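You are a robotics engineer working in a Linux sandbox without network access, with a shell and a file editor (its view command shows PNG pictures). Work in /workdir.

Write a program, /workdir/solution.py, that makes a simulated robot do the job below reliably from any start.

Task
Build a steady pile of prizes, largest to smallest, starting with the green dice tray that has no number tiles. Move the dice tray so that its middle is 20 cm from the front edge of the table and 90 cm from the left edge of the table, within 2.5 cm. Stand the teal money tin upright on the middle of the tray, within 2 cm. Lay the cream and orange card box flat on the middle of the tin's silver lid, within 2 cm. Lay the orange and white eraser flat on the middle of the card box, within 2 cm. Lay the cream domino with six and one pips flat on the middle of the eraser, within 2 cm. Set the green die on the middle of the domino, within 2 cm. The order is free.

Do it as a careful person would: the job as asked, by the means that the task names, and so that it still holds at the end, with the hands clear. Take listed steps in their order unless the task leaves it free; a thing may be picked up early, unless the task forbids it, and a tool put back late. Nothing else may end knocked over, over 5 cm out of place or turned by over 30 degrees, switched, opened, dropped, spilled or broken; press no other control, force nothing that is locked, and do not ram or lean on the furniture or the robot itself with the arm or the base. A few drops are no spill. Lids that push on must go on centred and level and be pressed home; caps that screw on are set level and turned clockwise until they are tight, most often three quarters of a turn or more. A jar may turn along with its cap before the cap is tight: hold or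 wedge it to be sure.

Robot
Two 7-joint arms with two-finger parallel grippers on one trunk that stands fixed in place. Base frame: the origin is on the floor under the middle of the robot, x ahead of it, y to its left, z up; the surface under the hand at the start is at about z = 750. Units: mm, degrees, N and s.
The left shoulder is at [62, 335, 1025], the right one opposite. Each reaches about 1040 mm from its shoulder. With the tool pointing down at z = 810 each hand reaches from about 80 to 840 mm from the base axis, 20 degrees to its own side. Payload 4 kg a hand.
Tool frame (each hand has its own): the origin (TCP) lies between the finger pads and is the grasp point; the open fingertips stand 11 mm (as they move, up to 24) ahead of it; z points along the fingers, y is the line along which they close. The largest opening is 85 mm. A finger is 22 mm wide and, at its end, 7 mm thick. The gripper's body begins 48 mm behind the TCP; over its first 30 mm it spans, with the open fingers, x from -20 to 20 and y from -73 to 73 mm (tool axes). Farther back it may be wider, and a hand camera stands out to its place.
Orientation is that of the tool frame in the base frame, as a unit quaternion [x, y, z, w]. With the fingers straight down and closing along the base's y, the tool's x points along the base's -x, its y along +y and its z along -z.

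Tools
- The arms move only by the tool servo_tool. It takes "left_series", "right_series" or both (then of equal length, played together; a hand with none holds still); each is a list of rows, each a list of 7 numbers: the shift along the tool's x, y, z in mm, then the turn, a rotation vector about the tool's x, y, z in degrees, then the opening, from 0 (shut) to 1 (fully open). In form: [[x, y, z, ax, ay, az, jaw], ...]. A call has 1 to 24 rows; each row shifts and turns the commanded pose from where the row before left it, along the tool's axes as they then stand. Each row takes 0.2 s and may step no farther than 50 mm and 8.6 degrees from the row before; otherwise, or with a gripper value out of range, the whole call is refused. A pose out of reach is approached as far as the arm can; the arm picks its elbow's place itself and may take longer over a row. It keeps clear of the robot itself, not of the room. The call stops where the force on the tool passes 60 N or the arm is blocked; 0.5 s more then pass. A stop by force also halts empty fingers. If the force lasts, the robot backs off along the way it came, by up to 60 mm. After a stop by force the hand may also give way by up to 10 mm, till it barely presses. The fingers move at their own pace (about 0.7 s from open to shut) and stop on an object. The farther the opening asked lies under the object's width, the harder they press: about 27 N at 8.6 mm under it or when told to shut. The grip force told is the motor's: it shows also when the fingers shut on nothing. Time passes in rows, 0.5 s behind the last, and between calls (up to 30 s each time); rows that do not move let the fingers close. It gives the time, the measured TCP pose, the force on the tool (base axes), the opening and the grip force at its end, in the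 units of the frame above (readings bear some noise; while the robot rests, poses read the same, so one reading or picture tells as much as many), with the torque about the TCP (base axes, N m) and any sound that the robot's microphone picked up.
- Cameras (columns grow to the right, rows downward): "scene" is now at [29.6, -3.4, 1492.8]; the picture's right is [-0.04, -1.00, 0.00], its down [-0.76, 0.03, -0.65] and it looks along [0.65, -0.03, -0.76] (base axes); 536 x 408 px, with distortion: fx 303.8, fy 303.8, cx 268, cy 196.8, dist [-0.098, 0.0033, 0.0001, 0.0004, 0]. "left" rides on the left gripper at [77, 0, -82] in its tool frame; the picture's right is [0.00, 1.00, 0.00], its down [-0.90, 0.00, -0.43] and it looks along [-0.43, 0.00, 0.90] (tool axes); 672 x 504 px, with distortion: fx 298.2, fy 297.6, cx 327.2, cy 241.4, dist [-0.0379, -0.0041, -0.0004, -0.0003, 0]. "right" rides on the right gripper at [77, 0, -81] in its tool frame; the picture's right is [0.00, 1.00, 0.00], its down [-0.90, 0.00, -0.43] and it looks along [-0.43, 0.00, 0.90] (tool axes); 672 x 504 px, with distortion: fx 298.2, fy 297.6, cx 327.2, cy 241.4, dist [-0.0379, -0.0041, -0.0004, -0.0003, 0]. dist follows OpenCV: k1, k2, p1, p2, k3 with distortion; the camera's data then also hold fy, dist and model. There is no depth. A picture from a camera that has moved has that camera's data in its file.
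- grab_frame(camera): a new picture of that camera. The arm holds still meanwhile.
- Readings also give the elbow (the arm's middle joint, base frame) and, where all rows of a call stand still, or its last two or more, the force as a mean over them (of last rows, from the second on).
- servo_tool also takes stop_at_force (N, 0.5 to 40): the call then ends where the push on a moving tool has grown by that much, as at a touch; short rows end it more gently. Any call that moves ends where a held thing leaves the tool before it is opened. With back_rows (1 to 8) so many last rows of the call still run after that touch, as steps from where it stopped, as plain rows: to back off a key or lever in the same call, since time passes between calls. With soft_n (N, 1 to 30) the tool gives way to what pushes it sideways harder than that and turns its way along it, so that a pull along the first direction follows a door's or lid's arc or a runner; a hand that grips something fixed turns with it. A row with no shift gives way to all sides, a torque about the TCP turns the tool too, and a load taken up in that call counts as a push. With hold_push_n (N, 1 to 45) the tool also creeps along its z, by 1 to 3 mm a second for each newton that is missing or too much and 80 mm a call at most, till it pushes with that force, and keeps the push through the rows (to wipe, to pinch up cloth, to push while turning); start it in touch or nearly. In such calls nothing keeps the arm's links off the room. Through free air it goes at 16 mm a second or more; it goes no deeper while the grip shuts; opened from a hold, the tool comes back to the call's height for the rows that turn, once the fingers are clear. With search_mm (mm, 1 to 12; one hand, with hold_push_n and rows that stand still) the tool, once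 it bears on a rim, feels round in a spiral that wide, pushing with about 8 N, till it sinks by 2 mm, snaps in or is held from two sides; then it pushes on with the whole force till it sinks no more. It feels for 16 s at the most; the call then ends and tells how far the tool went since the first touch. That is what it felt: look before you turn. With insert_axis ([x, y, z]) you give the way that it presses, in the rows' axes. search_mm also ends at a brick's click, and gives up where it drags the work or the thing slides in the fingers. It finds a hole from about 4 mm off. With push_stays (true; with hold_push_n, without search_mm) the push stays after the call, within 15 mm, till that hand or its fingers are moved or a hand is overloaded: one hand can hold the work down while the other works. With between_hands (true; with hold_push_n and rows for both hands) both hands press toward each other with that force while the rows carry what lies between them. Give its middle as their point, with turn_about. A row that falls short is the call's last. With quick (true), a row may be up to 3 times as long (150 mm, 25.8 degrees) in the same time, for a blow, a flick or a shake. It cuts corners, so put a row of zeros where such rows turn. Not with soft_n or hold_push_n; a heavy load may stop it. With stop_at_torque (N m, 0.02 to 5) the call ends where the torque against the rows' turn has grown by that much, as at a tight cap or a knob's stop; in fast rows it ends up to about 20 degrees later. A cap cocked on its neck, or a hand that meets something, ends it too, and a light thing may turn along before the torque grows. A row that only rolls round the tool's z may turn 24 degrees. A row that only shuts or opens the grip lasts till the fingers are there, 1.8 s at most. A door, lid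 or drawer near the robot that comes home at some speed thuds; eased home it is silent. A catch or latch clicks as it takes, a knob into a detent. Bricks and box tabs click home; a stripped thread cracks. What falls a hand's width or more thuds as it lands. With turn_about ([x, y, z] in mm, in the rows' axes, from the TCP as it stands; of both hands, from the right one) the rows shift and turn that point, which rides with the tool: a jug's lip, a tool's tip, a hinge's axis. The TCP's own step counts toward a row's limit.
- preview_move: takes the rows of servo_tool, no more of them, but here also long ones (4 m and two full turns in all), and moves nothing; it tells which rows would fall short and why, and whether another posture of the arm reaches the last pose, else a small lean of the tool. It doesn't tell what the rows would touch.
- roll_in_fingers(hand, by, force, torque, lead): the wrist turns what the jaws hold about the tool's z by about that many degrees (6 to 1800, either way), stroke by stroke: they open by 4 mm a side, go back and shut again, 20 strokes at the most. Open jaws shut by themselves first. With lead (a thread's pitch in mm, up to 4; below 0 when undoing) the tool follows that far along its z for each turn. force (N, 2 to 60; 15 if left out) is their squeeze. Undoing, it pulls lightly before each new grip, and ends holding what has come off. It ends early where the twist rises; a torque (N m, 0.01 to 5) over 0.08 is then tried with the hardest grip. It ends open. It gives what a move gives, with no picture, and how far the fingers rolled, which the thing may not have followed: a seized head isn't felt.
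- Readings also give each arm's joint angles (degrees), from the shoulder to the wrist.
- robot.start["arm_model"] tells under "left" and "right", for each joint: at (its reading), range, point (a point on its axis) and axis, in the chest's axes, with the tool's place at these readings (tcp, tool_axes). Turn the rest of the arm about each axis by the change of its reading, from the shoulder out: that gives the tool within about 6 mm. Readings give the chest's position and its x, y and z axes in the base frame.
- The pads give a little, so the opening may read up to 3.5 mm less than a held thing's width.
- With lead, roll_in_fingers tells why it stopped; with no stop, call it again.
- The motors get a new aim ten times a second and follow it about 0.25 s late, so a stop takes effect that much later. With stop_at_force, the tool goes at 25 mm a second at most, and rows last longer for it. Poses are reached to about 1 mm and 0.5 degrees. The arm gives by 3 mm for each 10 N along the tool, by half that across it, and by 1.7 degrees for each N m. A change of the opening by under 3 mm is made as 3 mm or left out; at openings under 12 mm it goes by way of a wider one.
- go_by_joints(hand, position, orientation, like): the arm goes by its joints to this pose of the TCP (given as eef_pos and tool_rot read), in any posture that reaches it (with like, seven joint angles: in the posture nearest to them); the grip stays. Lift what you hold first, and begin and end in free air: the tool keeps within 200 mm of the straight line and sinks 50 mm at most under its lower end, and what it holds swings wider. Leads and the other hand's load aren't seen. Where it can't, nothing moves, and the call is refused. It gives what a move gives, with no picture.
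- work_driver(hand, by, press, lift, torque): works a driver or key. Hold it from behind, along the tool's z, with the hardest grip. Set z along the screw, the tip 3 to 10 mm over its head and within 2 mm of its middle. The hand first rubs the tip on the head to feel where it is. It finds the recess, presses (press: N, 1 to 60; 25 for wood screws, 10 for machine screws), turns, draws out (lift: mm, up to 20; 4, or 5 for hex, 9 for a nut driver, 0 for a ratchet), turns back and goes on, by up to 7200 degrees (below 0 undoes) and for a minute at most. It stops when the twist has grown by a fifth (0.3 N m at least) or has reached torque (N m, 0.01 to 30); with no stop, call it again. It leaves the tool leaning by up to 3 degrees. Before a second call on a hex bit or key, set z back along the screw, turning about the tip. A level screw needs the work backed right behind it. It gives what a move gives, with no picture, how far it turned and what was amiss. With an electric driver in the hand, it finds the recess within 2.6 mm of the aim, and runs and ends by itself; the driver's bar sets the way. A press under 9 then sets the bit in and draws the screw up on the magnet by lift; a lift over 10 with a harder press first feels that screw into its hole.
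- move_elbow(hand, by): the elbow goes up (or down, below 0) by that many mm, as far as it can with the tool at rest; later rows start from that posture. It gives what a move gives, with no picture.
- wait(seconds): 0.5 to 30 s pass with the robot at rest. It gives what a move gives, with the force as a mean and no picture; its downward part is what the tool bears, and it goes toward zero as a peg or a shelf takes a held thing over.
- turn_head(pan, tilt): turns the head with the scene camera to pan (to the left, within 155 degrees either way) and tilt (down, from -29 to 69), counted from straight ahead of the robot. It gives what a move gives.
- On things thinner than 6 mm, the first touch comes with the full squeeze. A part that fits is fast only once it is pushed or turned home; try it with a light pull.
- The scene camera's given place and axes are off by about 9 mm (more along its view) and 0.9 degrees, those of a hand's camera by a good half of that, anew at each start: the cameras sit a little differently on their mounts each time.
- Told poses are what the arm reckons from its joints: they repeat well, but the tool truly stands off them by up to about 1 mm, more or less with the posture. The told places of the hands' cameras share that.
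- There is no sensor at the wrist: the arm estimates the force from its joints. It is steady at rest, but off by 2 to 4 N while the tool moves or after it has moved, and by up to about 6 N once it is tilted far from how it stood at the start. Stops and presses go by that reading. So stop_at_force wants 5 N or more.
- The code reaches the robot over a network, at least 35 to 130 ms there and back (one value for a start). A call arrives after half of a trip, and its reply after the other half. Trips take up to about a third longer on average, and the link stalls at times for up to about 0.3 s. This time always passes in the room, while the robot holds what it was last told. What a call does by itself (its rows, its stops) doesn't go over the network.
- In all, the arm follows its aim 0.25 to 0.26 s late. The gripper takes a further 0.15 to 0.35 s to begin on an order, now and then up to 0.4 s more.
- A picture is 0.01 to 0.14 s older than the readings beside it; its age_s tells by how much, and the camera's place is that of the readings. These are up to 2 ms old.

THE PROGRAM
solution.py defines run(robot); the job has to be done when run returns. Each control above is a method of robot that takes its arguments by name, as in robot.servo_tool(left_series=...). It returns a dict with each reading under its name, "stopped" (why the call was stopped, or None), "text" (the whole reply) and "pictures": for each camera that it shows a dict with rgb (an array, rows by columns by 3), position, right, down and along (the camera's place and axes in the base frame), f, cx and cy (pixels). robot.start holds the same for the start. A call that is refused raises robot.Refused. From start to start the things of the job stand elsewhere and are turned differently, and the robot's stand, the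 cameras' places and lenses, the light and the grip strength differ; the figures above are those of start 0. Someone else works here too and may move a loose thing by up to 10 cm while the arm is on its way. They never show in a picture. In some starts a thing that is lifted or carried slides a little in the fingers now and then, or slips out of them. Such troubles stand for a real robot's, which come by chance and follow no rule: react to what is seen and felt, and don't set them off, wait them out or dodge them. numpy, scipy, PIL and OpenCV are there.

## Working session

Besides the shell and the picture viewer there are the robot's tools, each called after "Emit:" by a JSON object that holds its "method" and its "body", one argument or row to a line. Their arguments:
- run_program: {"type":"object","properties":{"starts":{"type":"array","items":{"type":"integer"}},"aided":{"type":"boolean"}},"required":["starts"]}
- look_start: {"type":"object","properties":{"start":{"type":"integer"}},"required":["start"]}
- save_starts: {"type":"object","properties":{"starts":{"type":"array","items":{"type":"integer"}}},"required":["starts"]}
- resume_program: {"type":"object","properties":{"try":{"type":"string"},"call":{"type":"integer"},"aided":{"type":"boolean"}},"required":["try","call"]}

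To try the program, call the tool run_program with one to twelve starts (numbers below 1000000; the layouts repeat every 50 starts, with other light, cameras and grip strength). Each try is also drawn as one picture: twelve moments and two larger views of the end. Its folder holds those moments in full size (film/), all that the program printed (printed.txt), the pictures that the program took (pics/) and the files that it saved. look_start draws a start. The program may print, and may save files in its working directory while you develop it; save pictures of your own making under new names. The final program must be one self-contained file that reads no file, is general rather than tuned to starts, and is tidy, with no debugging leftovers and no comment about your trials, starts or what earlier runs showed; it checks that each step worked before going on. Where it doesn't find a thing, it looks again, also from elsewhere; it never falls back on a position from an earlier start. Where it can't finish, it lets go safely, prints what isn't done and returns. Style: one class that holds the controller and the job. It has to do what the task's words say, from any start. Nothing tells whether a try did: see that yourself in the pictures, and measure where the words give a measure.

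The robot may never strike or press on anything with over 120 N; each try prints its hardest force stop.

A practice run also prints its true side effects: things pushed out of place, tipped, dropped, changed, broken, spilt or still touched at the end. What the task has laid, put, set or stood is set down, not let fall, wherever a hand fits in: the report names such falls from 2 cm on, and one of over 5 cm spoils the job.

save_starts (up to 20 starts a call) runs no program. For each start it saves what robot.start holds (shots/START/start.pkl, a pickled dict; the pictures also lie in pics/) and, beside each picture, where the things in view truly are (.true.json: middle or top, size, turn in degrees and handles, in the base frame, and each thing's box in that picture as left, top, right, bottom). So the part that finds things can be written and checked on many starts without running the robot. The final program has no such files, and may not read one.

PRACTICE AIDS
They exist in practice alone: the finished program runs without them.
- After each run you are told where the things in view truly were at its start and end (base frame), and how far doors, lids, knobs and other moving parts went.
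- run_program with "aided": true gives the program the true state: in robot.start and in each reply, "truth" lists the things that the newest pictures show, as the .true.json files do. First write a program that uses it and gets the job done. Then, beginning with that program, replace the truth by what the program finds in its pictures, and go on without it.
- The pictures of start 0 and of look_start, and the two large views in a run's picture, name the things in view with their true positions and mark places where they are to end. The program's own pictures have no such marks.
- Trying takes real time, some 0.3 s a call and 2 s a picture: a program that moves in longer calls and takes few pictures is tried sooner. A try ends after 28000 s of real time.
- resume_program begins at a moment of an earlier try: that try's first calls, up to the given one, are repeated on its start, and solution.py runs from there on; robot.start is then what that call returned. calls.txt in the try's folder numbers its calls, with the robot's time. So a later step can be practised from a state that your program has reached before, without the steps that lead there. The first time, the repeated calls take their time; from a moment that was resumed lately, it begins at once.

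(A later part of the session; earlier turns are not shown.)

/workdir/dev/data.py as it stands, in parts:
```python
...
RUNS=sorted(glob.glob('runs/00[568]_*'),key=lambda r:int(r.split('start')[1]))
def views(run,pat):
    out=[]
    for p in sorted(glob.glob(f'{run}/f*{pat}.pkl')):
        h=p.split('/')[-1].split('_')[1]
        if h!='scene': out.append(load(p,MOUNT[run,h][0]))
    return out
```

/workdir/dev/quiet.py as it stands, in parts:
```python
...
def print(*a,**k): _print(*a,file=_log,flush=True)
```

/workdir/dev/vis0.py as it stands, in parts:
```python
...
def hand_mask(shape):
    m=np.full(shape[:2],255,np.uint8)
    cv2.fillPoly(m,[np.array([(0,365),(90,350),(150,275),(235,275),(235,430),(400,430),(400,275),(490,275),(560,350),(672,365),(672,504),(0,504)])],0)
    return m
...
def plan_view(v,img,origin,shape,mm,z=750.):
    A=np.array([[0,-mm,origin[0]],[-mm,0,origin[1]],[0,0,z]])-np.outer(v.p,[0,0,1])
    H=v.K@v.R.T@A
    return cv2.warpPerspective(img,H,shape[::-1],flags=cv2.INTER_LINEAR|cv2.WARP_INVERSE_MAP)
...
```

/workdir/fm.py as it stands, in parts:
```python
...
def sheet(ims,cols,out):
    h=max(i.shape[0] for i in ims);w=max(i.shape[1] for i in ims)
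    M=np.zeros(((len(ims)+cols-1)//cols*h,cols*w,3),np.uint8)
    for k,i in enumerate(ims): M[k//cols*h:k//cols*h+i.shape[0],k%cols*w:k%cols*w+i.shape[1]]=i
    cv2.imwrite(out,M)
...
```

```bash
cd /workdir; cat dev/aided.py; cat dev/vis0.py; cat dev/data.py; cat fm.py
```

```text
SIZE={'money tin':(100,70,90),'card box':(92,68,20),'eraser':(22,62,12),'domino':(24,48,8),'green die':(16,16,16)}
def park(b,h): b.go(h,[400,480*SIDE[h],1100],0,10)
def grasp_pose(c,yaw,tilt,w,h,clear=2.):
    R=tool_rot(yaw,tilt); t=np.radians(tilt)
    z=750+clear+tip(w)*np.cos(t)+11*np.sin(t)
    X,Z=np.meshgrid(np.linspace(-11,11,23),tip(w)-np.linspace(0,37,38))
    P=np.outer(X.ravel(),R[:,0])+np.outer(Z.ravel(),R[:,2])
    m=P[P[:,2]+z<750+h].mean(0)
    return np.array([c[0]-m[0],c[1]-m[1],z]),R
def reach(h,p,R): return np.linalg.norm(p-309*R[:,2]-[62,335*SIDE[h],1025])
def plan(b,name):
    t=b.T[name]; c=t['centre']; L,w,hh=SIZE[name]; best=None
    for h in SIDE:
        if name=='green die': yaws=[wrap(t['yaw'],90)+k for k in(-90,0,90)]
        else: yaws=[wrap(t['yaw']+90,180)]
        for yaw in yaws:
            for tilt in range(0,61,5):
                p,R=grasp_pose(c,yaw,tilt,w,hh)
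                d=max(reach(h,p,R),reach(h,p+[0,0,70],R))
                cost=tilt+max(0,d-700)*3+abs(yaw)*.2+0.02*d
                if best is None or cost<best[0]: best=(cost,h,yaw,tilt,p,R,d)
    print('plan',name,best[1:5],best[6]); return best[1:6]
def setdown(b,h,p,R):
    b.move(h,p+[0,0,5],R,step=20)
    rows=[[*map(float,R.T@[0,0,-1.]),0,0,0,b.jaw[h]]]*12
    r=b.take(b.robot.servo_tool(**{h+'_series':rows},stop_at_force=5)); b.report(h,'touch',p,R)
def run(robot):
    b=B(robot)
    for h in SIDE: park(b,h)
    b.pic('scene','survey')
    for h in ('right','left'):
        s=SIDE[h]
        for p,yaw,tilt in [((420,600,1080),25,15),((700,450,1060),25,35),((720,130,1060),-25,35),((430,130,1080),-35,15)]:
            b.go(h,[p[0],p[1]*s,p[2]],yaw*s,tilt); b.take(robot.wait(seconds=.5)); b.pic(h,'survey')
        if h=='right': park(b,h)
    G=np.array(b.T['table front']['top'][:2])+[50,0]
    # tray
    h='left'; c=np.array(b.T['dice tray']['centre'])
    b.go(h,[c[0],c[1],960],0,20); b.pic(h,'tray'); b.show('dice tray'); c=np.array(b.T['dice tray']['centre']); yaw=wrap(b.T['dice tray']['yaw']+90,180)
    R=tool_rot(yaw,0); u=-R[:,1]
    b.grip(h,45)
    p=np.array([c[0],c[1],750+6+3+24.5])+u*114
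    b.move(h,p+[0,0,70],R); b.pic(h,'traypre'); b.show('dice tray'); b.move(h,p,R,step=20); b.grip(h,0)
    b.move(h,p+[0,0,30],R,step=15); b.pic(h,'traylift');b.pic('scene','traylift'); b.show('dice tray')
    R=tool_rot(0,0); q=np.array([G[0],G[1]+114,p[2]])
    b.move(h,q+[0,0,30],R,step=30); b.pic(h,'trayheld'); b.show('dice tray'); setdown(b,h,q,R); b.grip(h,45); b.move(h,q+[0,0,80],R); b.grip(h,85)
    b.move(h,[G[0],G[1],960],tool_rot(0,20)); b.pic(h,'traydone'); b.show('dice tray'); park(b,h)
    # tin
    h='right'; c=np.array(b.T['money tin']['centre'])
    b.go(h,[c[0],c[1],960],90,20); b.pic(h,'tin'); b.show('money tin'); c=np.array(b.T['money tin']['centre']); yaw=wrap(b.T['money tin']['yaw']+90,180)+90
    R=tool_rot(yaw,0); p=np.array([c[0],c[1],807.])
    b.move(h,p+[0,0,90],R); b.pic(h,'tinpre'); b.show('money tin'); b.move(h,p,R,step=15); b.pic(h,'tinat'); b.grip(h,58); b.pic(h,'tingrip')
    b.move(h,p+[0,0,55],R,step=15); b.pic(h,'tinlift'); b.show('money tin','money tin lid')
    c=b.T['dice tray']['centre']; q=np.array([c[0],c[1],813.]); R=tool_rot(90,0)
    b.move(h,q+[0,0,50],R,step=30); b.pic(h,'tinheld'); b.show('money tin','money tin lid'); setdown(b,h,q,R); b.grip(h,85); b.move(h,q+[0,0,100],R,step=20)
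    b.go(h,[G[0],G[1],1000],0,20); b.pic(h,'tindone'); b.show('money tin','money tin lid')
    top=846; below='money tin lid'; last=h
    for name in ['card box','eraser','domino','green die']:
        L,w,hh=SIZE[name]
        for attempt in range(3):
            h,yaw,tilt,p,R=plan(b,name)
            if h!=last: park(b,last)
            last=h; c0=np.array(b.T[name]['centre']); b.grip(h,85)
            b.go(h,p+[0,0,170]-R[:,2]*30,yaw,max(tilt,20)); b.pic(h,name+'_far'); b.show(name)
            b.move(h,p+[0,0,60],R); b.pic(h,name+'_pre'); b.show(name)
            b.grip(h,w+22); b.move(h,p+[0,0,25],R,step=20); b.pic(h,name+'_near'); b.show(name)
            c=np.array(b.T[name]['centre'])
            if np.linalg.norm(c-c0)<5:
                b.move(h,p,R,step=5,stop_at_force=8); b.pic(h,name+'_at'); b.show(name)
            c=np.array(b.T[name]['centre'])
            if np.linalg.norm(c-c0)<5: break
            _print('moved',name,c0,c,b.T[name]['yaw']); b.move(h,p+[0,0,120],R)
        b.grip(h,w-(4.5 if name=='card box' else 10)); b.pic(h,name+'_grip'); b.show(name)
        r=b.move(h,p+[0,0,top-750+30],R,step=30); b.pic(h,name+'_lift'); b.show(name)
        if r['stopped']: _print(name,r['stopped']); b.pic('scene','slip'); return
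        off=R.T@(p-[c[0],c[1],750]); R=tool_rot(0 if name!='green die' else yaw,tilt)
        c=b.T[below]['centre']; q=np.array([c[0],c[1],top])+R@off
        r=b.move(h,q+[0,0,30],R,step=35); b.pic(h,name+'_held'); b.show(name)
        if r['stopped']: _print(name,r['stopped']); b.pic('scene','slip'); return
        setdown(b,h,q,R); b.pic(h,name+'_down'); b.show(name); b.grip(h,w+20); b.move(h,q+[0,0,60],R,step=15); b.grip(h,85)
        b.move(h,[G[0],G[1],top+100],tool_rot(0,20)); b.pic(h,name+'_done'); b.show(name,below)
        top+=hh; below=name
    park(b,h); b.pic('scene','end')
import glob,pickle,numpy as np,cv2,itertools,time
from scipy.spatial.transform import Rotation as Rot
from scipy.optimize import least_squares
class View:
    def __init__(s,pic,mount=np.zeros(6)):
        s.K=np.array([[pic['f'],0,pic['cx']],[0,pic.get('fy',pic['f']),pic['cy']],[0,0,1]])
        s.dist=np.array(pic.get('dist',np.zeros(5)),float)
        s.rgb=cv2.undistort(pic['rgb'],s.K,s.dist)
        s.R0=Rot.from_matrix(np.c_[pic['right'],pic['down'],pic['along']]).as_matrix(); s.p0=np.array(pic['position'],float)
        s.set(mount)
    def set(s,m):
        s.p=s.p0+s.R0@m[:3]; s.R=s.R0@Rot.from_rotvec(m[3:],degrees=True).as_matrix()
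    def project(s,P):
        c=(np.asarray(P)-s.p)@s.R@s.K.T
        return c[...,:2]/np.maximum(c[...,2:],1e-6)
    def rays(s,uv):
        uv=np.asarray(uv,float)
        d=np.concatenate([uv,np.ones_like(uv[...,:1])],-1)@np.linalg.inv(s.K).T@s.R.T
        return d/np.linalg.norm(d,axis=-1,keepdims=True)
    def hit(s,uv,z):
        d=s.rays(uv); return s.p+d*((z-s.p[2])/d[...,2:])
def load(p,m=np.zeros(6)):
    d=pickle.load(open(p,'rb')); v=View(d['pictures'][d['cam']],m); v.d=d; v.path=p
    v.T={t['name']:t for t in d.get('truth',[]) if 'centre' in t or t['name']=='table front'}
    return v
def hand_mask(shape):
    m=np.full(shape[:2],255,np.uint8)
    cv2.fillPoly(m,[np.array([(0,365),(90,350),(150,275),(235,275),(235,430),(400,430),(400,275),(490,275),(560,350),(672,365),(672,504),(0,504)])],0)
    return m
def calibrate(views):
    sift=cv2.SIFT_create(3000,contrastThreshold=0.012); F=[]
    for v in views:
        g=np.sqrt(cv2.cvtColor(v.rgb,cv2.COLOR_RGB2GRAY)/255.)
        k,d=sift.detectAndCompute((g*255).astype(np.uint8),hand_mask(g.shape))
        F.append((np.array([q.pt for q in k])-0.25,d))
    pairs=[]
    def miss(a,b,ua,ub):
        ra,rb=a.rays(ua),b.rays(ub); base=b.p-a.p
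        na,nb=np.cross(base,rb),np.cross(base,ra)
        return np.einsum('ij,ij->i',ra,na)/np.sqrt((na**2).sum(1)+(nb**2).sum(1))*a.K[0,0]
    for i,j in itertools.combinations(range(len(views)),2):
        M=[m for m,n in cv2.BFMatcher().knnMatch(F[i][1],F[j][1],k=2) if m.distance<0.8*n.distance]
        if not M: continue
        ua=F[i][0][[m.queryIdx for m in M]]; ub=F[j][0][[m.trainIdx for m in M]]
        ok=np.abs(miss(views[i],views[j],ua,ub))<12
        pairs.append((views[i],views[j],ua[ok],ub[ok]))
    def res(m):
        for v in views: v.set(m)
        return np.concatenate([miss(*p) for p in pairs]+[m/[15,15,15,2,2,2]])
    m=np.zeros(6)
    for sc in (3,1,.4):
        r=least_squares(res,m,loss='cauchy',f_scale=sc); m=r.x
    e=res(m); return m,(np.abs(e)<1).sum(),len(e),np.median(np.abs(e))
def plan_view(v,img,origin,shape,mm,z=750.):
    A=np.array([[0,-mm,origin[0]],[-mm,0,origin[1]],[0,0,z]])-np.outer(v.p,[0,0,1])
    H=v.K@v.R.T@A
    return cv2.warpPerspective(img,H,shape[::-1],flags=cv2.INTER_LINEAR|cv2.WARP_INVERSE_MAP)
def calib2(views,verbose=False):
    m=np.zeros(6); mm=2.; O=np.array([1200.,1100.]); shape=(550,1100); r=16
    for reach in (12,5):
        maps=[]
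        for v in views:
            v.set(m)
            g=np.log(v.rgb.astype(np.float32)+12)
            hm=hand_mask(g.shape); hm[:2]=hm[-2:]=0; hm[:,:2]=hm[:,-2:]=0
            g=plan_view(v,cv2.GaussianBlur(g,(0,0),.7),O,shape,mm); ok=plan_view(v,hm,O,shape,mm)>250
            g=np.dstack([g[...,0],2*(g[...,0]-g[...,1])])
            g=np.clip(cv2.GaussianBlur(g,(0,0),1.)-cv2.GaussianBlur(g,(0,0),5),-.1,.1)
            maps.append((g,cv2.erode(ok.astype(np.uint8),np.ones((2*r+9,2*r+9)),borderValue=0)>0))
        pairs=[]
        for i,j in itertools.combinations(range(len(views)),2):
            (a,oa),(b,ob)=maps[i],maps[j]; ua=[];ub=[]
            for y in range(40,shape[0]-40,r):
                for x in range(40,shape[1]-40,r):
                    if not(oa[y,x] and ob[y,x]): continue
                    s=cv2.matchTemplate(b[y-r-reach:y+r+reach+1,x-r-reach:x+r+reach+1],a[y-r:y+r+1,x-r:x+r+1],cv2.TM_CCOEFF_NORMED)
                    py,px=np.unravel_index(s.argmax(),s.shape)
                    if s[py,px]<.5 or min(py,px)==0 or max(py,px)==2*reach: continue
                    d=[py-reach+.5*(s[py-1,px]-s[py+1,px])/(s[py-1,px]+s[py+1,px]-2*s[py,px]),px-reach+.5*(s[py,px-1]-s[py,px+1])/(s[py,px-1]+s[py,px+1]-2*s[py,px])]
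                    P=np.r_[O-mm*np.array([y,x]),750]
                    ua.append(views[i].project(P)); ub.append(views[j].project(P-np.r_[d,0]*mm))
            if ua: pairs.append((views[i],views[j],np.array(ua),np.array(ub)))
        def res(m):
            for v in views: v.set(m)
            return np.concatenate([(a.hit(ua,750)-b.hit(ub,750))[:,:2].ravel() for a,b,ua,ub in pairs]+[m/[5,5,5,.5,.5,.5]])
        for sc in (4,1): m=least_squares(res,m,loss='cauchy',f_scale=sc).x
    e=res(m); return m,(np.abs(e)<1.5).sum()//2,len(e)//2,np.median(np.abs(e))
import sys; sys.path.insert(0,'dev')
from vis0 import *
np.set_printoptions(suppress=True,precision=2,linewidth=200)
MOUNT=pickle.load(open('mounts.pkl','rb'))
RUNS=sorted(glob.glob('runs/00[568]_*'),key=lambda r:int(r.split('start')[1]))
def views(run,pat):
    out=[]
    for p in sorted(glob.glob(f'{run}/f*{pat}.pkl')):
        h=p.split('/')[-1].split('_')[1]
        if h!='scene': out.append(load(p,MOUNT[run,h][0]))
    return out
import sys,pickle,glob,cv2,numpy as np
def load(p):
    d=pickle.load(open(p,'rb')); return d,d['pictures'][d['cam']]
def sheet(ims,cols,out):
    h=max(i.shape[0] for i in ims);w=max(i.shape[1] for i in ims)
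    M=np.zeros(((len(ims)+cols-1)//cols*h,cols*w,3),np.uint8)
    for k,i in enumerate(ims): M[k//cols*h:k//cols*h+i.shape[0],k%cols*w:k%cols*w+i.shape[1]]=i
    cv2.imwrite(out,M)
if __name__=='__main__':
    cols=int(sys.argv[1]); sc=float(sys.argv[2]); ims=[]
    for pat in sys.argv[3:]:
        for p in sorted(glob.glob(pat)):
            d,pic=load(p); im=cv2.resize(pic['rgb'][...,::-1],None,fx=sc,fy=sc,interpolation=cv2.INTER_AREA).copy()
            cv2.putText(im,p.split('/')[-2][4:]+' '+p.split('/')[-1][1:-4],(3,12),0,.42,(0,255,255),1); ims.append(im)
    sheet(ims,cols,'v/m1.png')
```

View /workdir/start0/pics/000_scene.png

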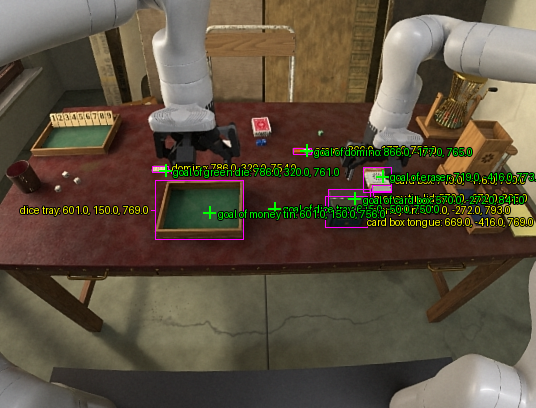

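```bash
cd /workdir; python3 fm.py 4 0.6 'runs/008_start10/f*survey.pkl' ; ls runs/008_start10 | head -80; cat shots/10/pics/*scene*.true.json | head -c 3000
```

```text
calls.txt
f001_scene_survey.pkl
f002_right_survey.pkl
f003_right_survey.pkl
f004_right_survey.pkl
f005_right_survey.pkl
f006_left_survey.pkl
f007_left_survey.pkl
f008_left_survey.pkl
f009_left_survey.pkl
f010_left_tray.pkl
f011_left_traypre.pkl
f012_left_traylift.pkl
f013_scene_traylift.pkl
f014_left_trayheld.pkl
f015_left_traydone.pkl
f016_right_tin.pkl
f017_right_tinpre.pkl
f018_right_tinat.pkl
f019_right_tingrip.pkl
f020_right_tinlift.pkl
f021_right_tinheld.pkl
f022_right_tindone.pkl
f023_right_card box_far.pkl
f024_right_card box_pre.pkl
f025_right_card box_near.pkl
f026_right_card box_at.pkl
f027_right_card box_grip.pkl
f028_right_card box_lift.pkl
f029_right_card box_held.pkl
f030_right_card box_down.pkl
f031_right_card box_done.pkl
f032_left_eraser_far.pkl
f033_left_eraser_pre.pkl
f034_left_eraser_near.pkl
f035_left_eraser_at.pkl
f036_left_eraser_grip.pkl
f037_left_eraser_lift.pkl
f038_left_eraser_held.pkl
f039_left_eraser_down.pkl
f040_left_eraser_done.pkl
f041_left_domino_far.pkl
f042_left_domino_pre.pkl
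f043_left_domino_near.pkl
f044_left_domino_at.pkl
f045_left_domino_grip.pkl
f046_left_domino_lift.pkl
f047_left_domino_held.pkl
f048_left_domino_down.pkl
f049_left_domino_done.pkl
f050_right_green die_far.pkl
f051_right_green die_pre.pkl
f052_right_green die_near.pkl
f053_right_green die_at.pkl
f054_right_green die_grip.pkl
f055_right_green die_lift.pkl
f056_right_green die_held.pkl
f057_right_green die_down.pkl
f058_right_green die_done.pkl
f059_scene_end.pkl
film
film.png
log.txt
pics
printed.txt
solution.py
{"time_s": 0.0, "things": [{"name": "dice tray", "centre": [421.0, 547.0, 769.0], "size": [240.0, 190.0, 38.0], "yaw": -90.0, "tilt": 0, "foot_top_z": [750.0, 788.0], "box": [55, 223, 159, 292]}, {"name": "table front", "top": [465.0, 50.0, 750.0], "size": [1100.0, 250.0], "yaw": -90.0}, {"name": "money tin", "centre": [488.0, -403.0, 793.0], "size": [100.0, 70.0, 86.0], "yaw": -90.0, "tilt": 0, "foot_top_z": [750.0, 836.0], "box": [406, 243, 456, 280]}, {"name": "dice tray", "top": [421.0, 547.0, 756.0], "size": [200.0, 150.0], "yaw": -92.0}, {"name": "card box", "centre": [772.0, -84.0, 760.0], "size": [68.0, 92.0, 20.0], "yaw": -90.0, "tilt": 0, "foot_top_z": [750.0, 770.0], "box": [308, 179, 329, 198]}, {"name": "money tin lid", "centre": [488.0, -403.0, 835.0], "size": [105.0, 75.0, 11.0], "yaw": -90.0, "tilt": 0, "foot_top_z": [829.0, 840.0], "box": [414, 237, 461, 268]}, {"name": "eraser", "centre": [666.0, 176.0, 756.0], "size": [62.0, 22.0, 12.0], "yaw": -90.0, "tilt": 0, "foot_top_z": [750.0, 762.0], "box": [233, 203, 252, 211]}, {"name": "domino", "centre": [749.0, 367.0, 754.0], "size": [48.0, 24.0, 8.0], "yaw": -90.0, "tilt": 0, "foot_top_z": [750.0, 758.0], "box": [189, 183, 203, 190]}, {"name": "green die", "centre": [795.0, -243.0, 758.0], "size": [16.0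, 16.0, 16.0], "yaw": -64.0, "tilt": 0, "foot_top_z": [750.0, 766.0]}, {"name": "card box tongue", "centre": [722.0, -84.0, 769.0], "handles": [[726.0, -84.0, 772.0]], "moves": "turns", "axis": [0.0, -1.0, 0.0], "pivot": [715.0, -84.0, 765.0], "now": -7.1, "shut_open": [0.0, 95.0], "box": [309, 195, 327, 201]}]}
```

View /workdir/v/m1.png

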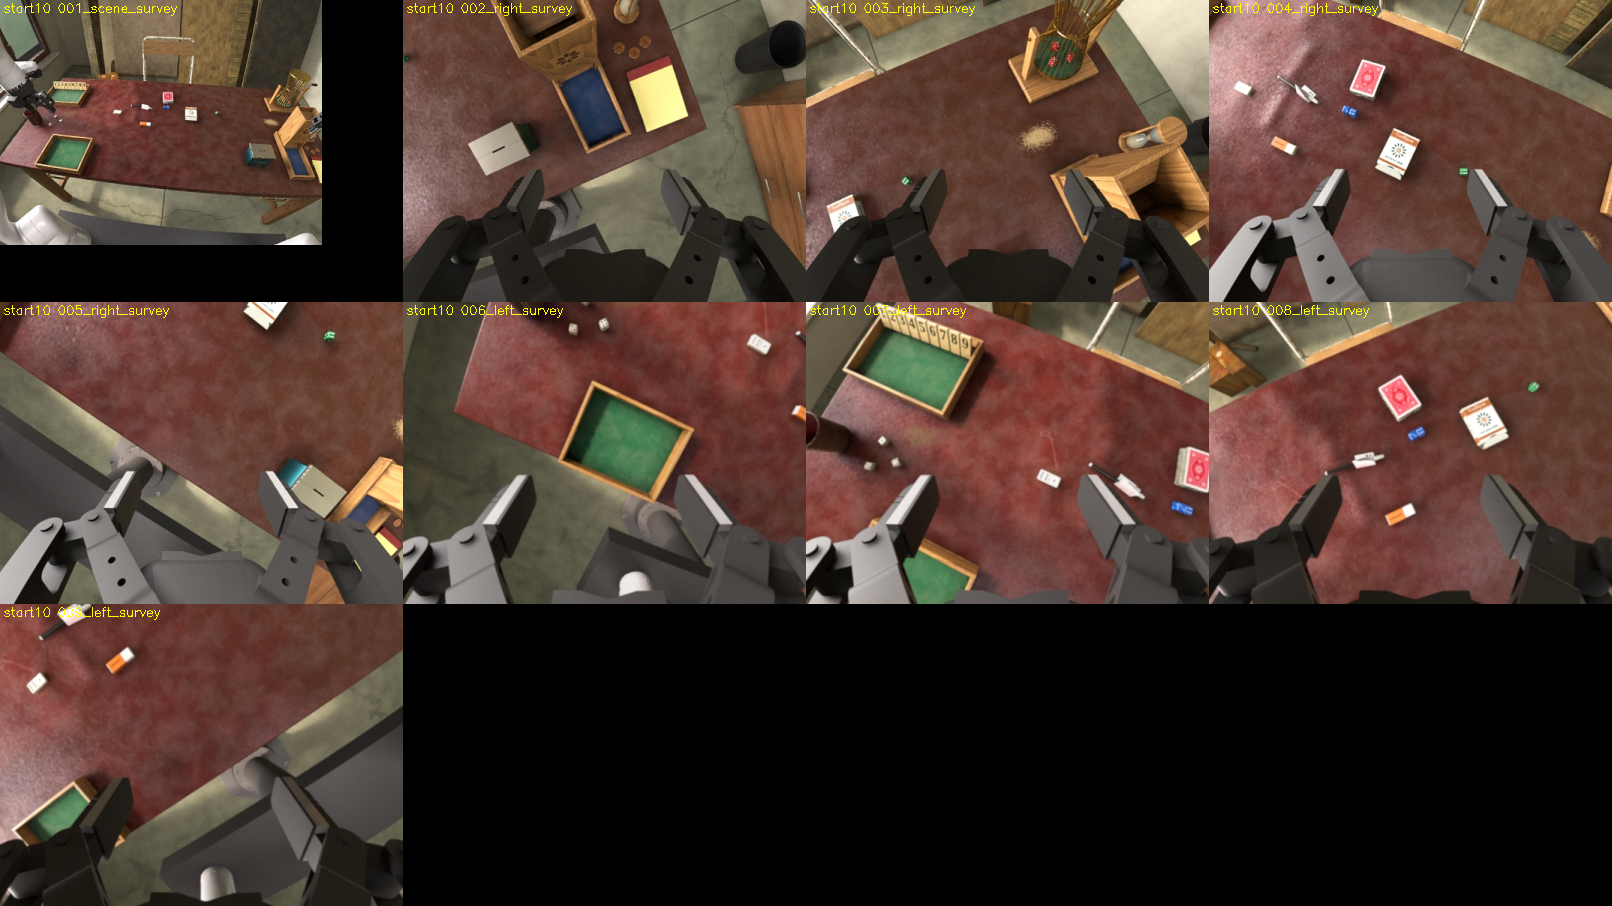

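```bash
cd /workdir; cat > t1.py <<'E'
import sys; sys.path.insert(0,'dev')
from data import *
from fm import sheet
ims=[]
for run in RUNS:
    V=views(run,'survey'); O=np.array([1200.,1050.]); shape=(370,700); mm=3
    acc=np.zeros(shape+(3,)); W=np.zeros(shape)
    for v in V:
        hm=hand_mask(v.rgb.shape); hm[:2]=hm[-2:]=0; hm[:,:2]=hm[:,-2:]=0
        ok=plan_view(v,hm,O,shape,mm)>250
        X,Y=np.meshgrid(O[0]-mm*np.arange(shape[0]),O[1]-mm*np.arange(shape[1]),indexing='ij')
        d=np.sqrt((X-v.p[0])**2+(Y-v.p[1])**2+(750-v.p[2])**2)
        w=ok*(400/d)**8*((np.dstack([X,Y,0*X+750])-v.p)@v.R[:,2]>0)
        acc+=plan_view(v,v.rgb,O,shape,mm)*w[...,None]; W+=w
    im=(acc/(W[...,None]+1e-12)).astype(np.uint8)[...,::-1].copy()
    cv2.putText(im,run[5:],(3,12),0,.5,(0,255,255),1); ims.append(im)
sheet(ims[:12],3,'v/m1.png'); sheet(ims[12:],3,'v/m2.png')
E
python3 t1.py
```

```text
(no output)
```

View /workdir/v/m1.png

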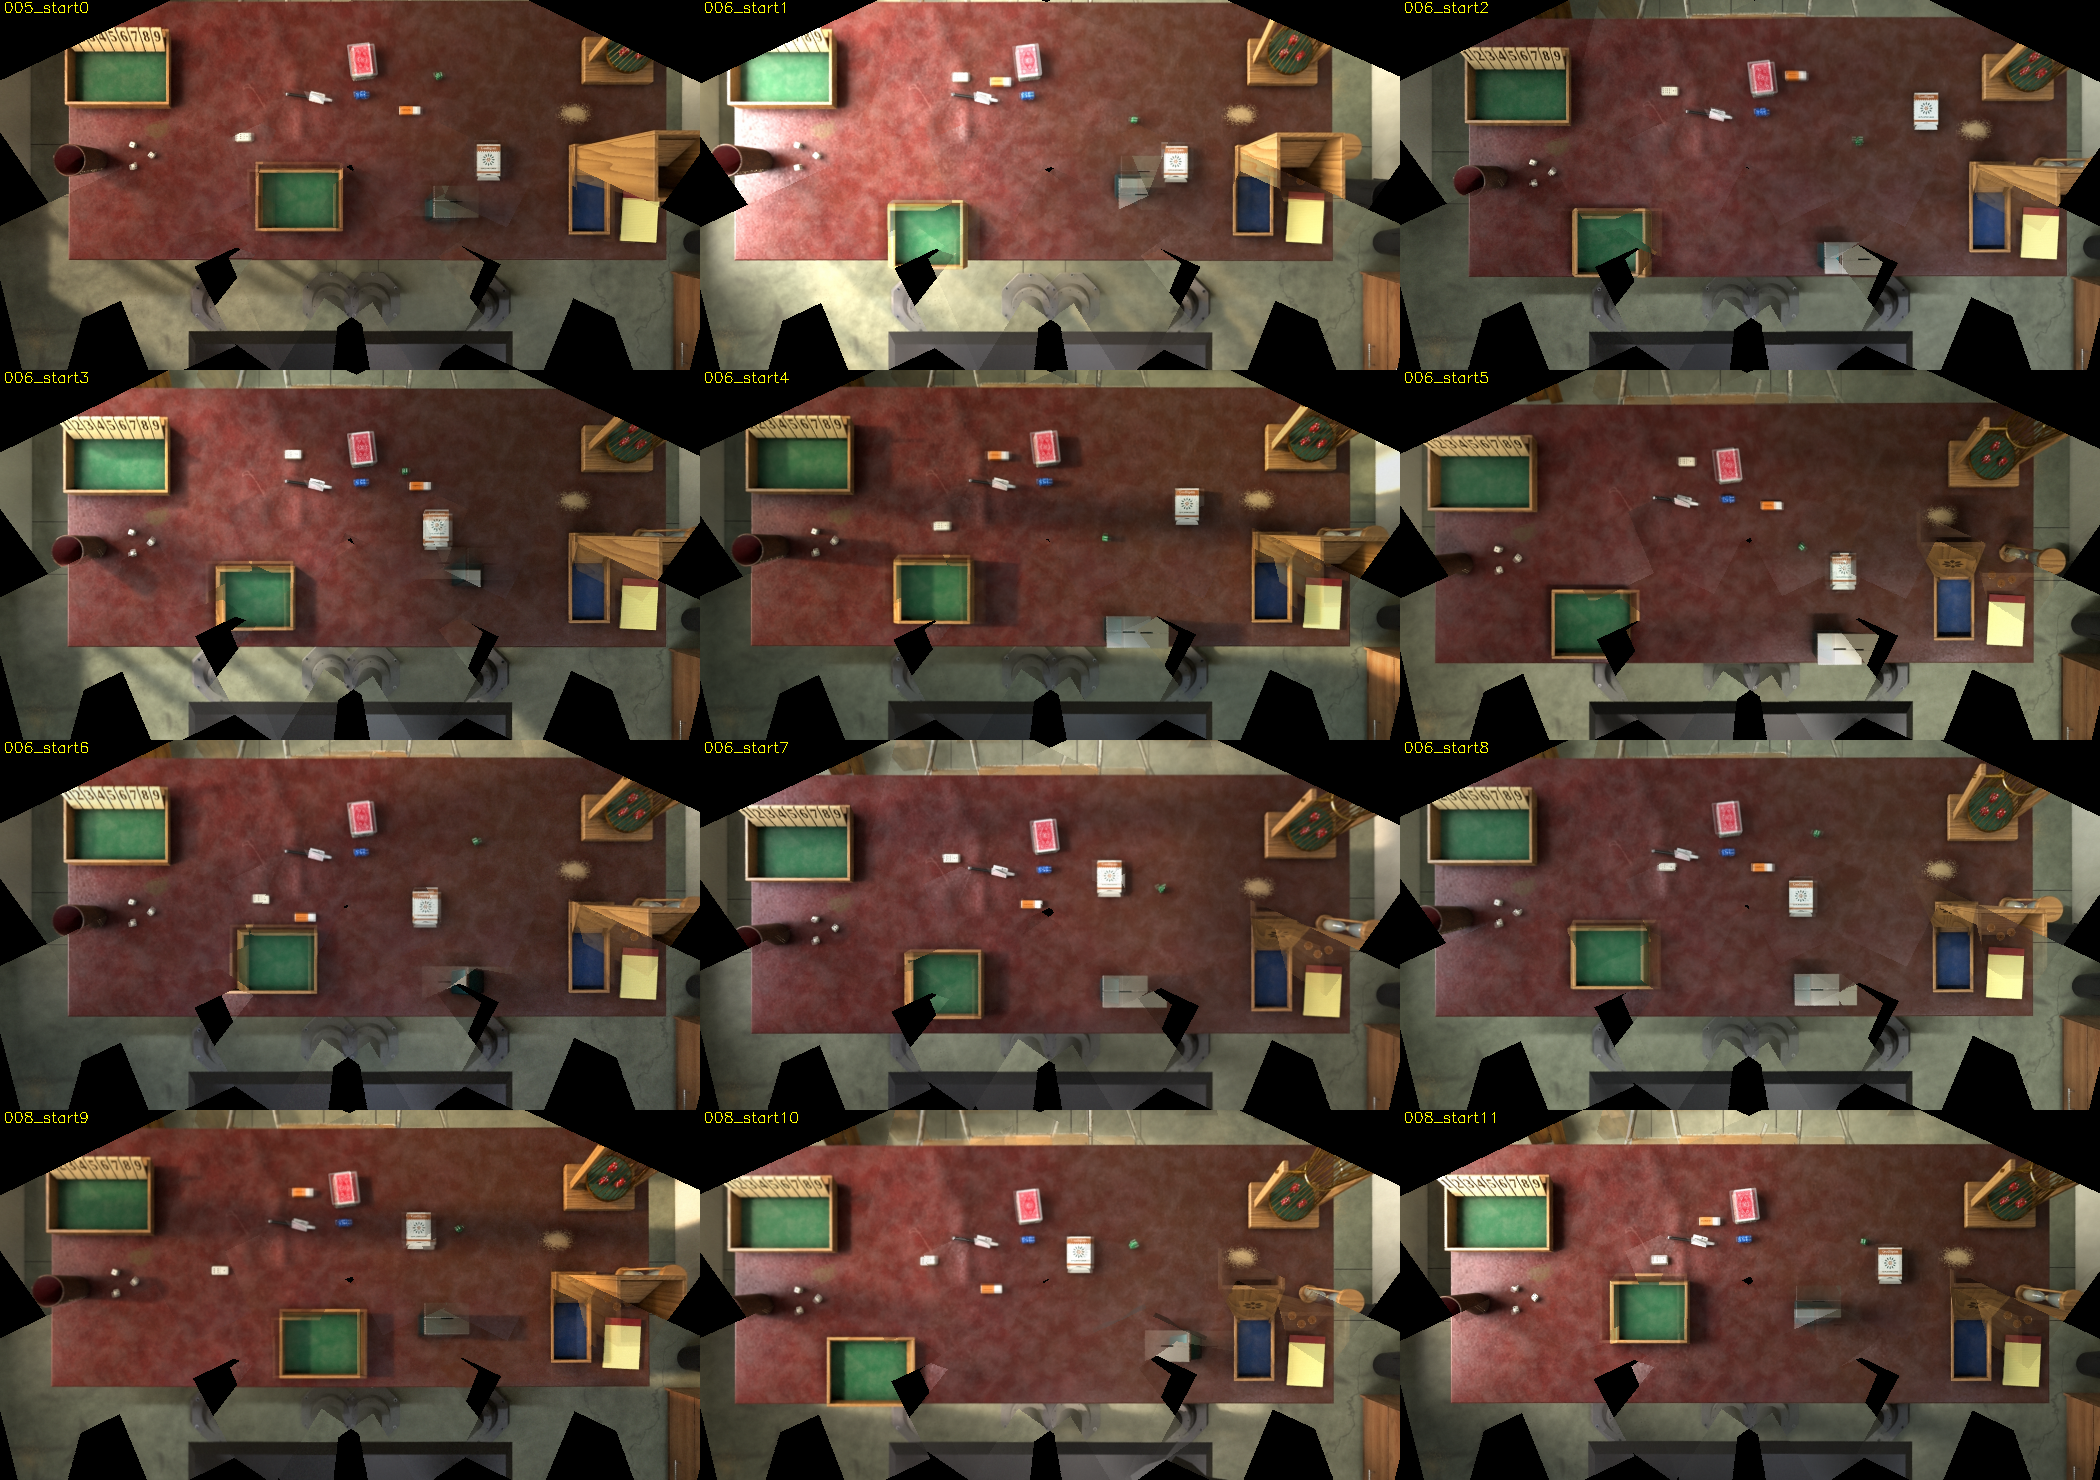

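View /workdir/v/m2.png

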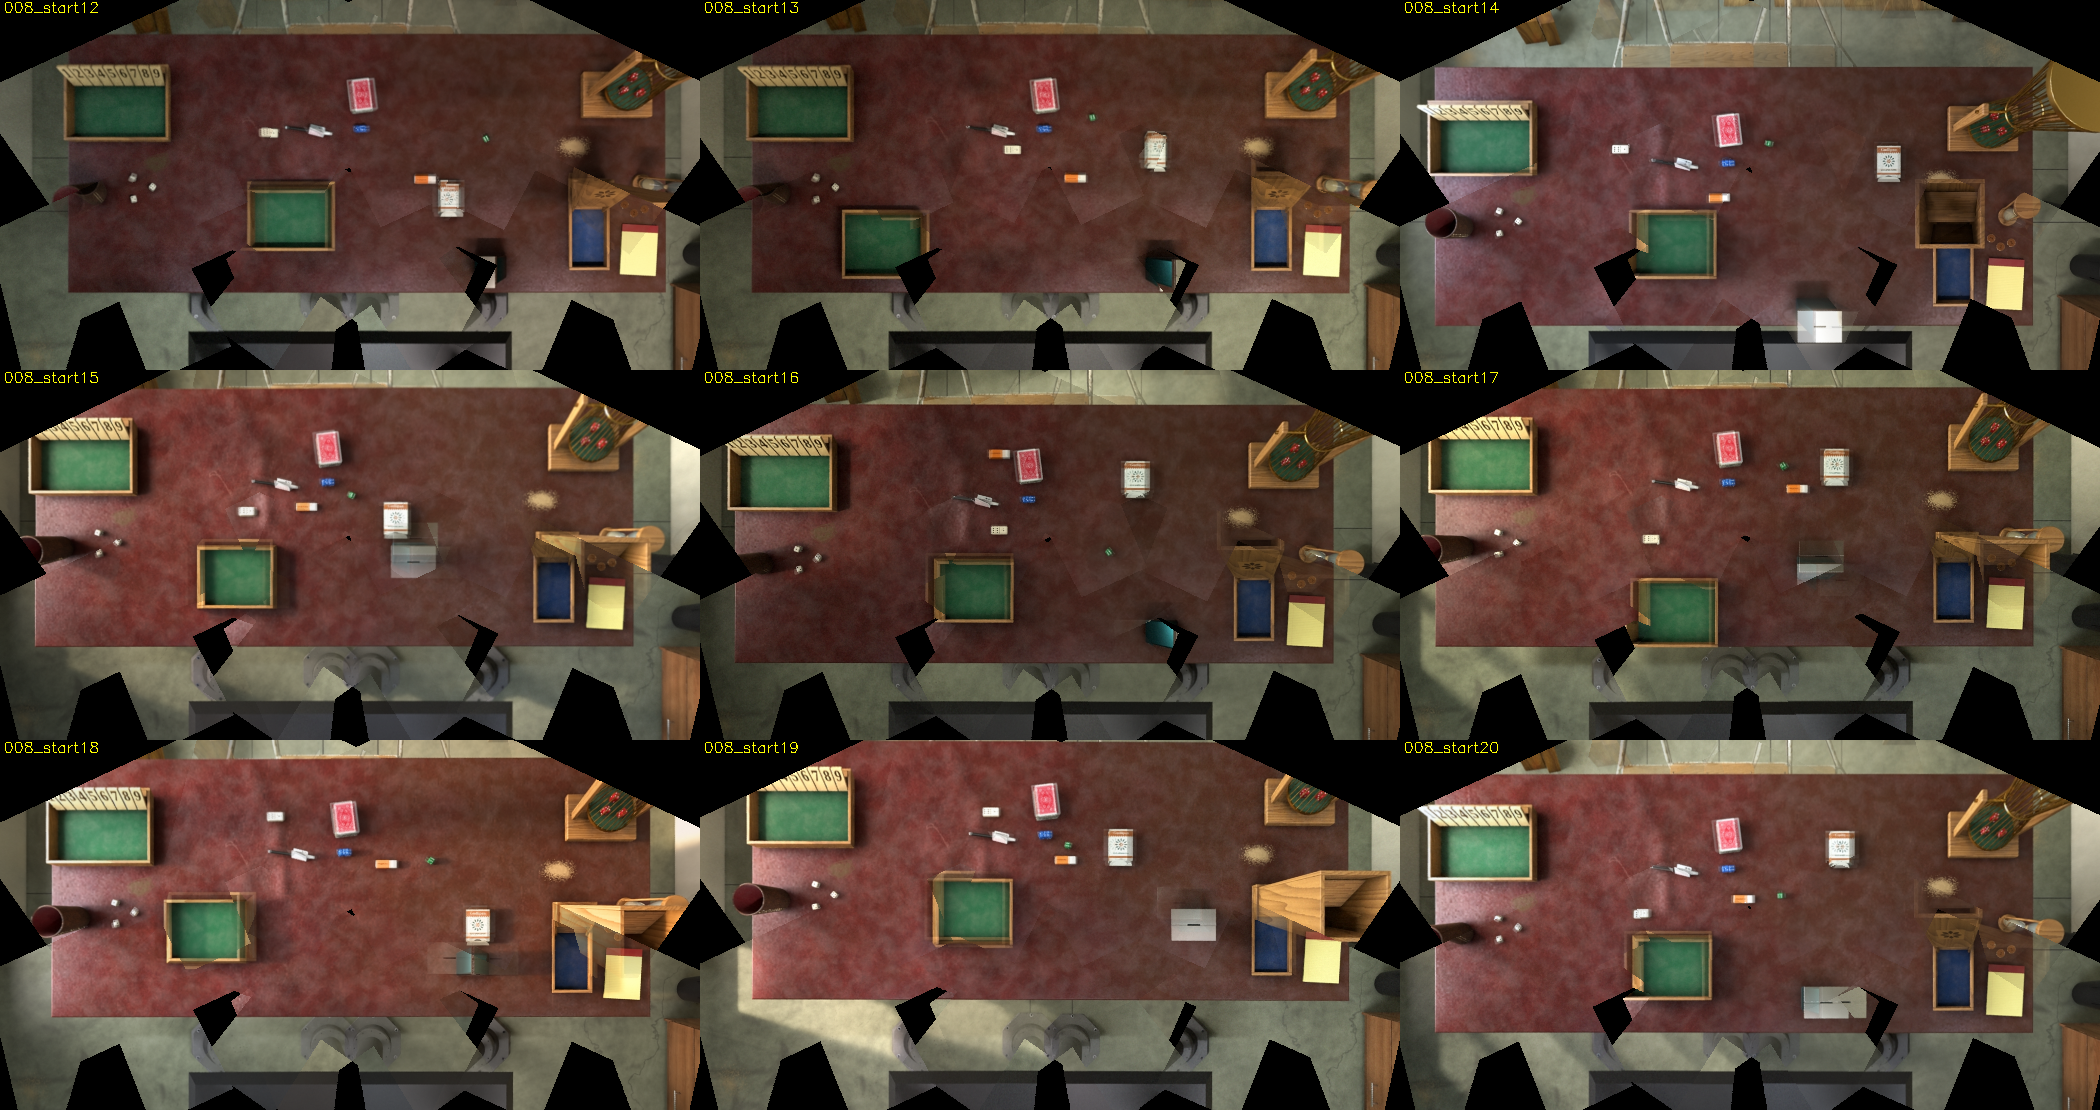

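```bash
cd /workdir; cat > t2.py <<'E'
import sys; sys.path.insert(0,'dev')
from data import *
def plan(v,img,centre,yaw,half,mm,z):
    c,s=np.cos(np.radians(yaw)),np.sin(np.radians(yaw))
    n=[int(h/mm) for h in half]
    A=np.array([[-s*mm,c*mm,0],[c*mm,s*mm,0],[0,0,0.]]); A[:,2]=np.r_[centre,z]-v.p-A[:,0]*n[1]-A[:,1]*n[0]
    return cv2.warpPerspective(img,v.K@v.R.T@A,(2*n[1]+1,2*n[0]+1),flags=cv2.INTER_LINEAR|cv2.WARP_INVERSE_MAP)
def edge(V,centre,yaws,half):
    best=(-1,)
    for yaw in yaws:
        S=0;N=0
        for v in V:
            a=plan(v,v.red,centre,yaw,half,2,750); ok=plan(v,v.ok,centre,yaw,half,2,750)>250
            ok=ok[4:]&ok[:-4]
            S=S+np.clip(a[4:]-a[:-4],-.25,.25)*ok; N=N+ok
        p=(S/np.maximum(N,1)).sum(1)*2/.25
        p=np.convolve(p,[.25,.5,.25],'same'); k=p.argmax()
        if p[k]>best[0]:
            q=p.copy(); q[max(0,k-8):k+9]=0
            w=np.clip(p[k-4:k+5]-.5*p[k],0,None)
            best=(p[k],yaw,((np.arange(k-4,k+5)*w).sum()/w.sum()+2)*2-half[0],q.max())
    return best
for run in RUNS:
    V=views(run,'survey'); t0=time.time()
    for v in V:
        g=np.log(v.rgb.astype(np.float32)+8); v.red=cv2.GaussianBlur(g[...,0]-g[...,1],(0,0),.7)
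        v.ok=hand_mask(v.rgb.shape); v.ok[:2]=v.ok[-2:]=0; v.ok[:,:2]=v.ok[:,-2:]=0
    top=[v.T['table front']['top'] for v in V if 'table front' in v.T][0]
    f=edge(V,(350,0),np.arange(-2,2.1,.25),(300,800)); l=edge(V,(350+f[2]+250,900),[f[1]-90],(250,300))
    print(run[5:],'front',np.array(f),'err',round(350+f[2]-(top[0]-150),1),'left',np.array(l),'err',round(900-l[2]-top[1]-900,1),round(time.time()-t0,1))
E
python3 t2.py
```

```text
005_start0 front [1481.68    0.     71.75  122.84] err 6.7 left [381.58 -90.    54.61  71.88] err -4.6 0.2Traceback (most recent call last):
  File "/workdir/t2.py", line 29, in <module>
    f=edge(V,(350,0),np.arange(-2,2.1,.25),(300,800)); l=edge(V,(350+f[2]+250,900),[f[1]-90],(250,300))
                                                         ~~~~^^^^^^^^^^^^^^^^^^^^^^^^^^^^^^^^^^^^^^^^^^
  File "/workdir/t2.py", line 21, in edge
    best=(p[k],yaw,((np.arange(k-4,k+5)*w).sum()/w.sum()+2)*2-half[0],q.max())
                     ~~~~~~~~~~~~~~~~~~^~
ValueError: operands could not be broadcast together with shapes (9,) (6,) 
```

```bash
cd /workdir; sed -i 's/p=np.convolve(p,\[.25,.5,.25\],.same.); k=p.argmax()/p=np.convolve(p,[.25,.5,.25],"same"); k=p[4:-4].argmax()+4/' t2.py; python3 t2.py; python3 - <<'E'
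import sys; sys.path.insert(0,'dev')
from data import *
from fm import sheet
ims=[]
for run in (RUNS[1],RUNS[10],RUNS[14],RUNS[19]):
    v=views(run,'left_survey')[0]; ims.append(v.rgb[...,::-1])
sheet(ims,2,'v/m1.png')
E
```

```text
005_start0 front [1481.68    0.     71.75  122.84] err 6.7 left [381.58 -90.    54.61  71.88] err -4.6 0.3
006_start1 front [1285.45    0.     70.29  270.76] err 5.3 left [ 91.3  -90.   237.78  84.58] err -287.8 0.2
006_start2 front [1339.52    0.     21.1   220.83] err 6.1 left [363.06 -90.    55.25  66.91] err -5.3 0.2
006_start3 front [1426.62    0.     20.56  223.67] err 5.6 left [367.04 -90.    51.94  69.35] err -1.9 0.2
006_start4 front [1228.25    0.     22.48  265.19] err 7.5 left [338.21 -90.     1.38  71.46] err -1.4 0.2
006_start5 front [1320.07    0.    -27.84  132.37] err 7.2 left [335.05 -90.   -45.55  91.35] err -4.4 0.2
006_start6 front [1439.79    0.     21.78  220.52] err 6.8 left [363.86 -90.    52.93  76.37] err -2.9 0.2
006_start7 front [1450.56    0.    -28.61  206.63] err 6.4 left [338.57 -90.     2.47  52.33] err -2.5 0.2
006_start8 front [1446.14    0.     22.32  166.25] err 7.3 left [252.51 -90.   -45.51  91.24] err -4.5 0.2
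008_start9 front [1398.43    0.     20.37  273.69] err 5.4 left [350.17 -90.     2.7   61.48] err -2.7 0.2
008_start10 front [1253.15    0.    -29.18  313.87] err 5.8 left [284.58 -90.   -45.2  114.48] err -4.8 0.2
008_start11 front [1466.64    0.    -27.94   82.83] err 7.1 left [284.12 -90.     1.2   52.34] err -1.2 0.2
008_start12 front [1390.48    0.    -26.63  169.58] err 8.4 left [379.7  -90.    53.96  72.23] err -4.0 0.2
008_start13 front [1436.3     0.    -27.26  190.25] err 7.7 left [378.73 -90.     4.44  79.22] err -4.4 0.2
008_start14 front [1042.32    0.   -125.62  222.87] err 9.4 left [271.72 -90.   -45.83  90.79] err -4.2 0.2
008_start15 front [1403.84    0.     22.63  104.7 ] err 7.6 left [219.46 -90.   -45.53  93.26] err -4.5 0.2
008_start16 front [1448.07    0.    -28.43  120.26] err 6.6 left [326.93 -90.   -46.24  90.35] err -3.8 0.2
008_start17 front [1347.31    0.     21.22  187.35] err 6.2 left [269.85 -90.   -44.8   89.75] err -5.2 0.2
008_start18 front [1412.74    0.     20.84  118.96] err 5.8 left [282.29 -90.     2.76  56.03] err -2.8 0.2
008_start19 front [1499.2    -0.25   71.89   41.92] err 6.9 left [311.39 -90.25   5.3   75.74] err -5.3 0.2
008_start20 front [1431.33    0.    -26.52  161.18] err 8.5 left [291.77 -90.   -44.42  96.62] err -5.6 0.2
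```

View /workdir/v/m1.png

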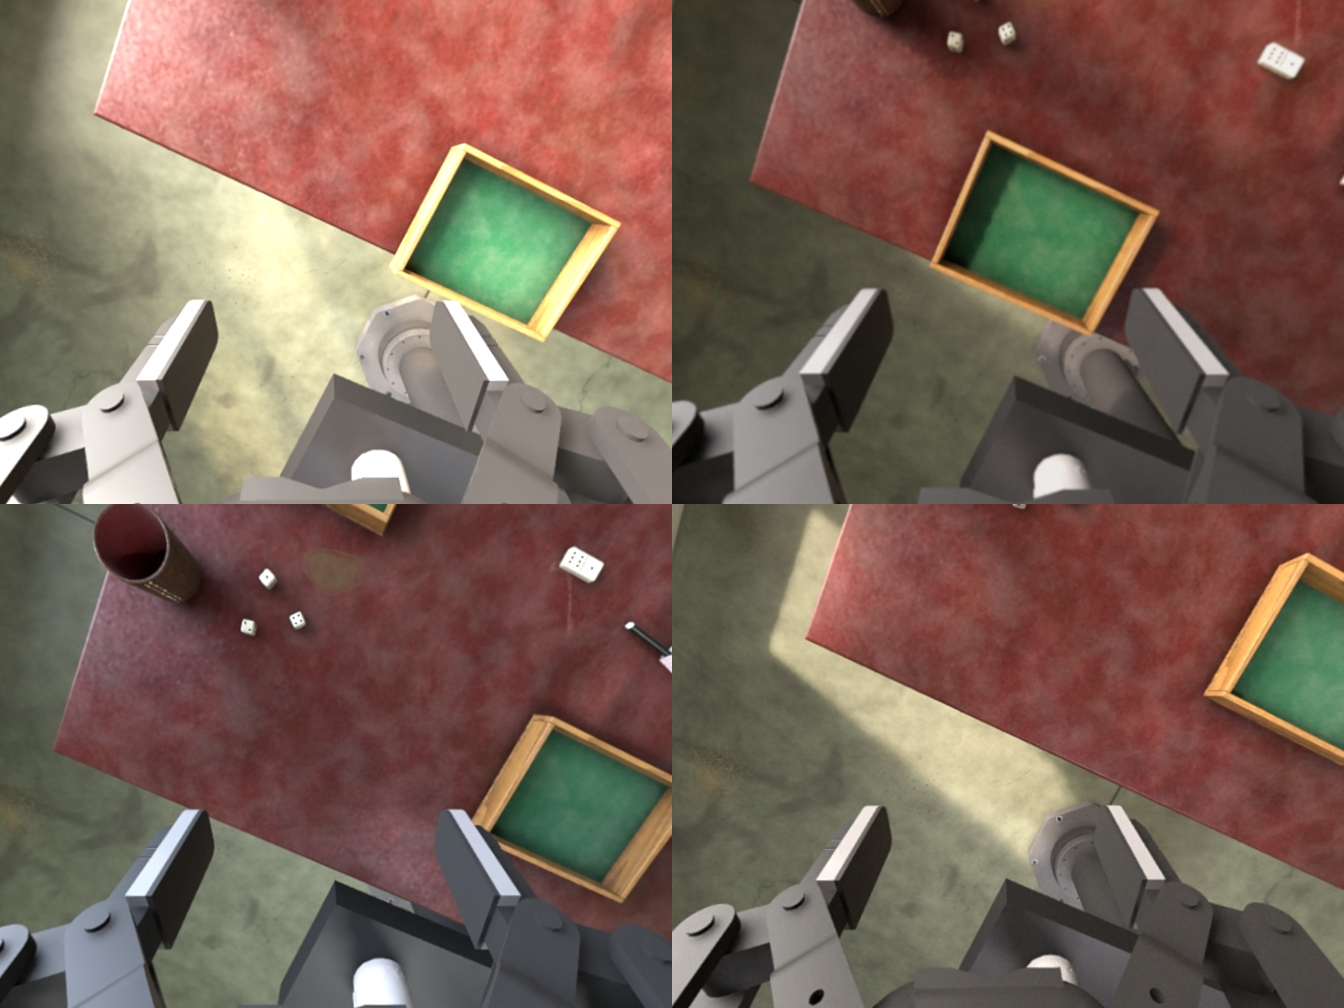

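```bash
cd /workdir; cat > t3.py <<'E'
import sys; sys.path.insert(0,'dev')
from data import *
from fm import sheet
def plan(v,img,centre,yaw,half,mm,z):
    c,s=np.cos(np.radians(yaw)),np.sin(np.radians(yaw))
    n=[int(h/mm) for h in half]
    A=np.array([[s*mm,-c*mm,0],[-c*mm,-s*mm,0],[0,0,0.]]); A[:,2]=np.r_[centre,z]-v.p-A[:,0]*n[1]-A[:,1]*n[0]
    return cv2.warpPerspective(img,v.K@v.R.T@A,(2*n[1]+1,2*n[0]+1),flags=cv2.INTER_LINEAR|cv2.WARP_INVERSE_MAP)
ims=[]
for name,tag,top,half in [('dice tray','_tray',788,150),('money tin lid','_tin',840,75),('card box','box_far',770,75),('eraser','eraser_far',762,50),('domino','domino_far',758,50),('green die','die_far',766,25),
  ('dice tray','_traydone',788,150),('money tin lid','_tindone',846,75),('card box','box_done',866,75),('eraser','eraser_done',878,50),('domino','domino_done',886,50),('green die','die_done',902,25)]:
    P=[]
    for run in RUNS:
        for v in views(run,tag)[:1]:
            t=v.T.get(name)
            if t: P.append(plan(v,v.rgb,t['centre'][:2],t['yaw']+90,(half,half),half/200,top))
    M=np.median(P,0).astype(np.uint8); ims.append(M[...,::-1].copy()); np.save(f'v/med{len(ims)}.npy',M)
sheet(ims,4,'v/m1.png')
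E
python3 t3.py
```

```text
(no output)
```

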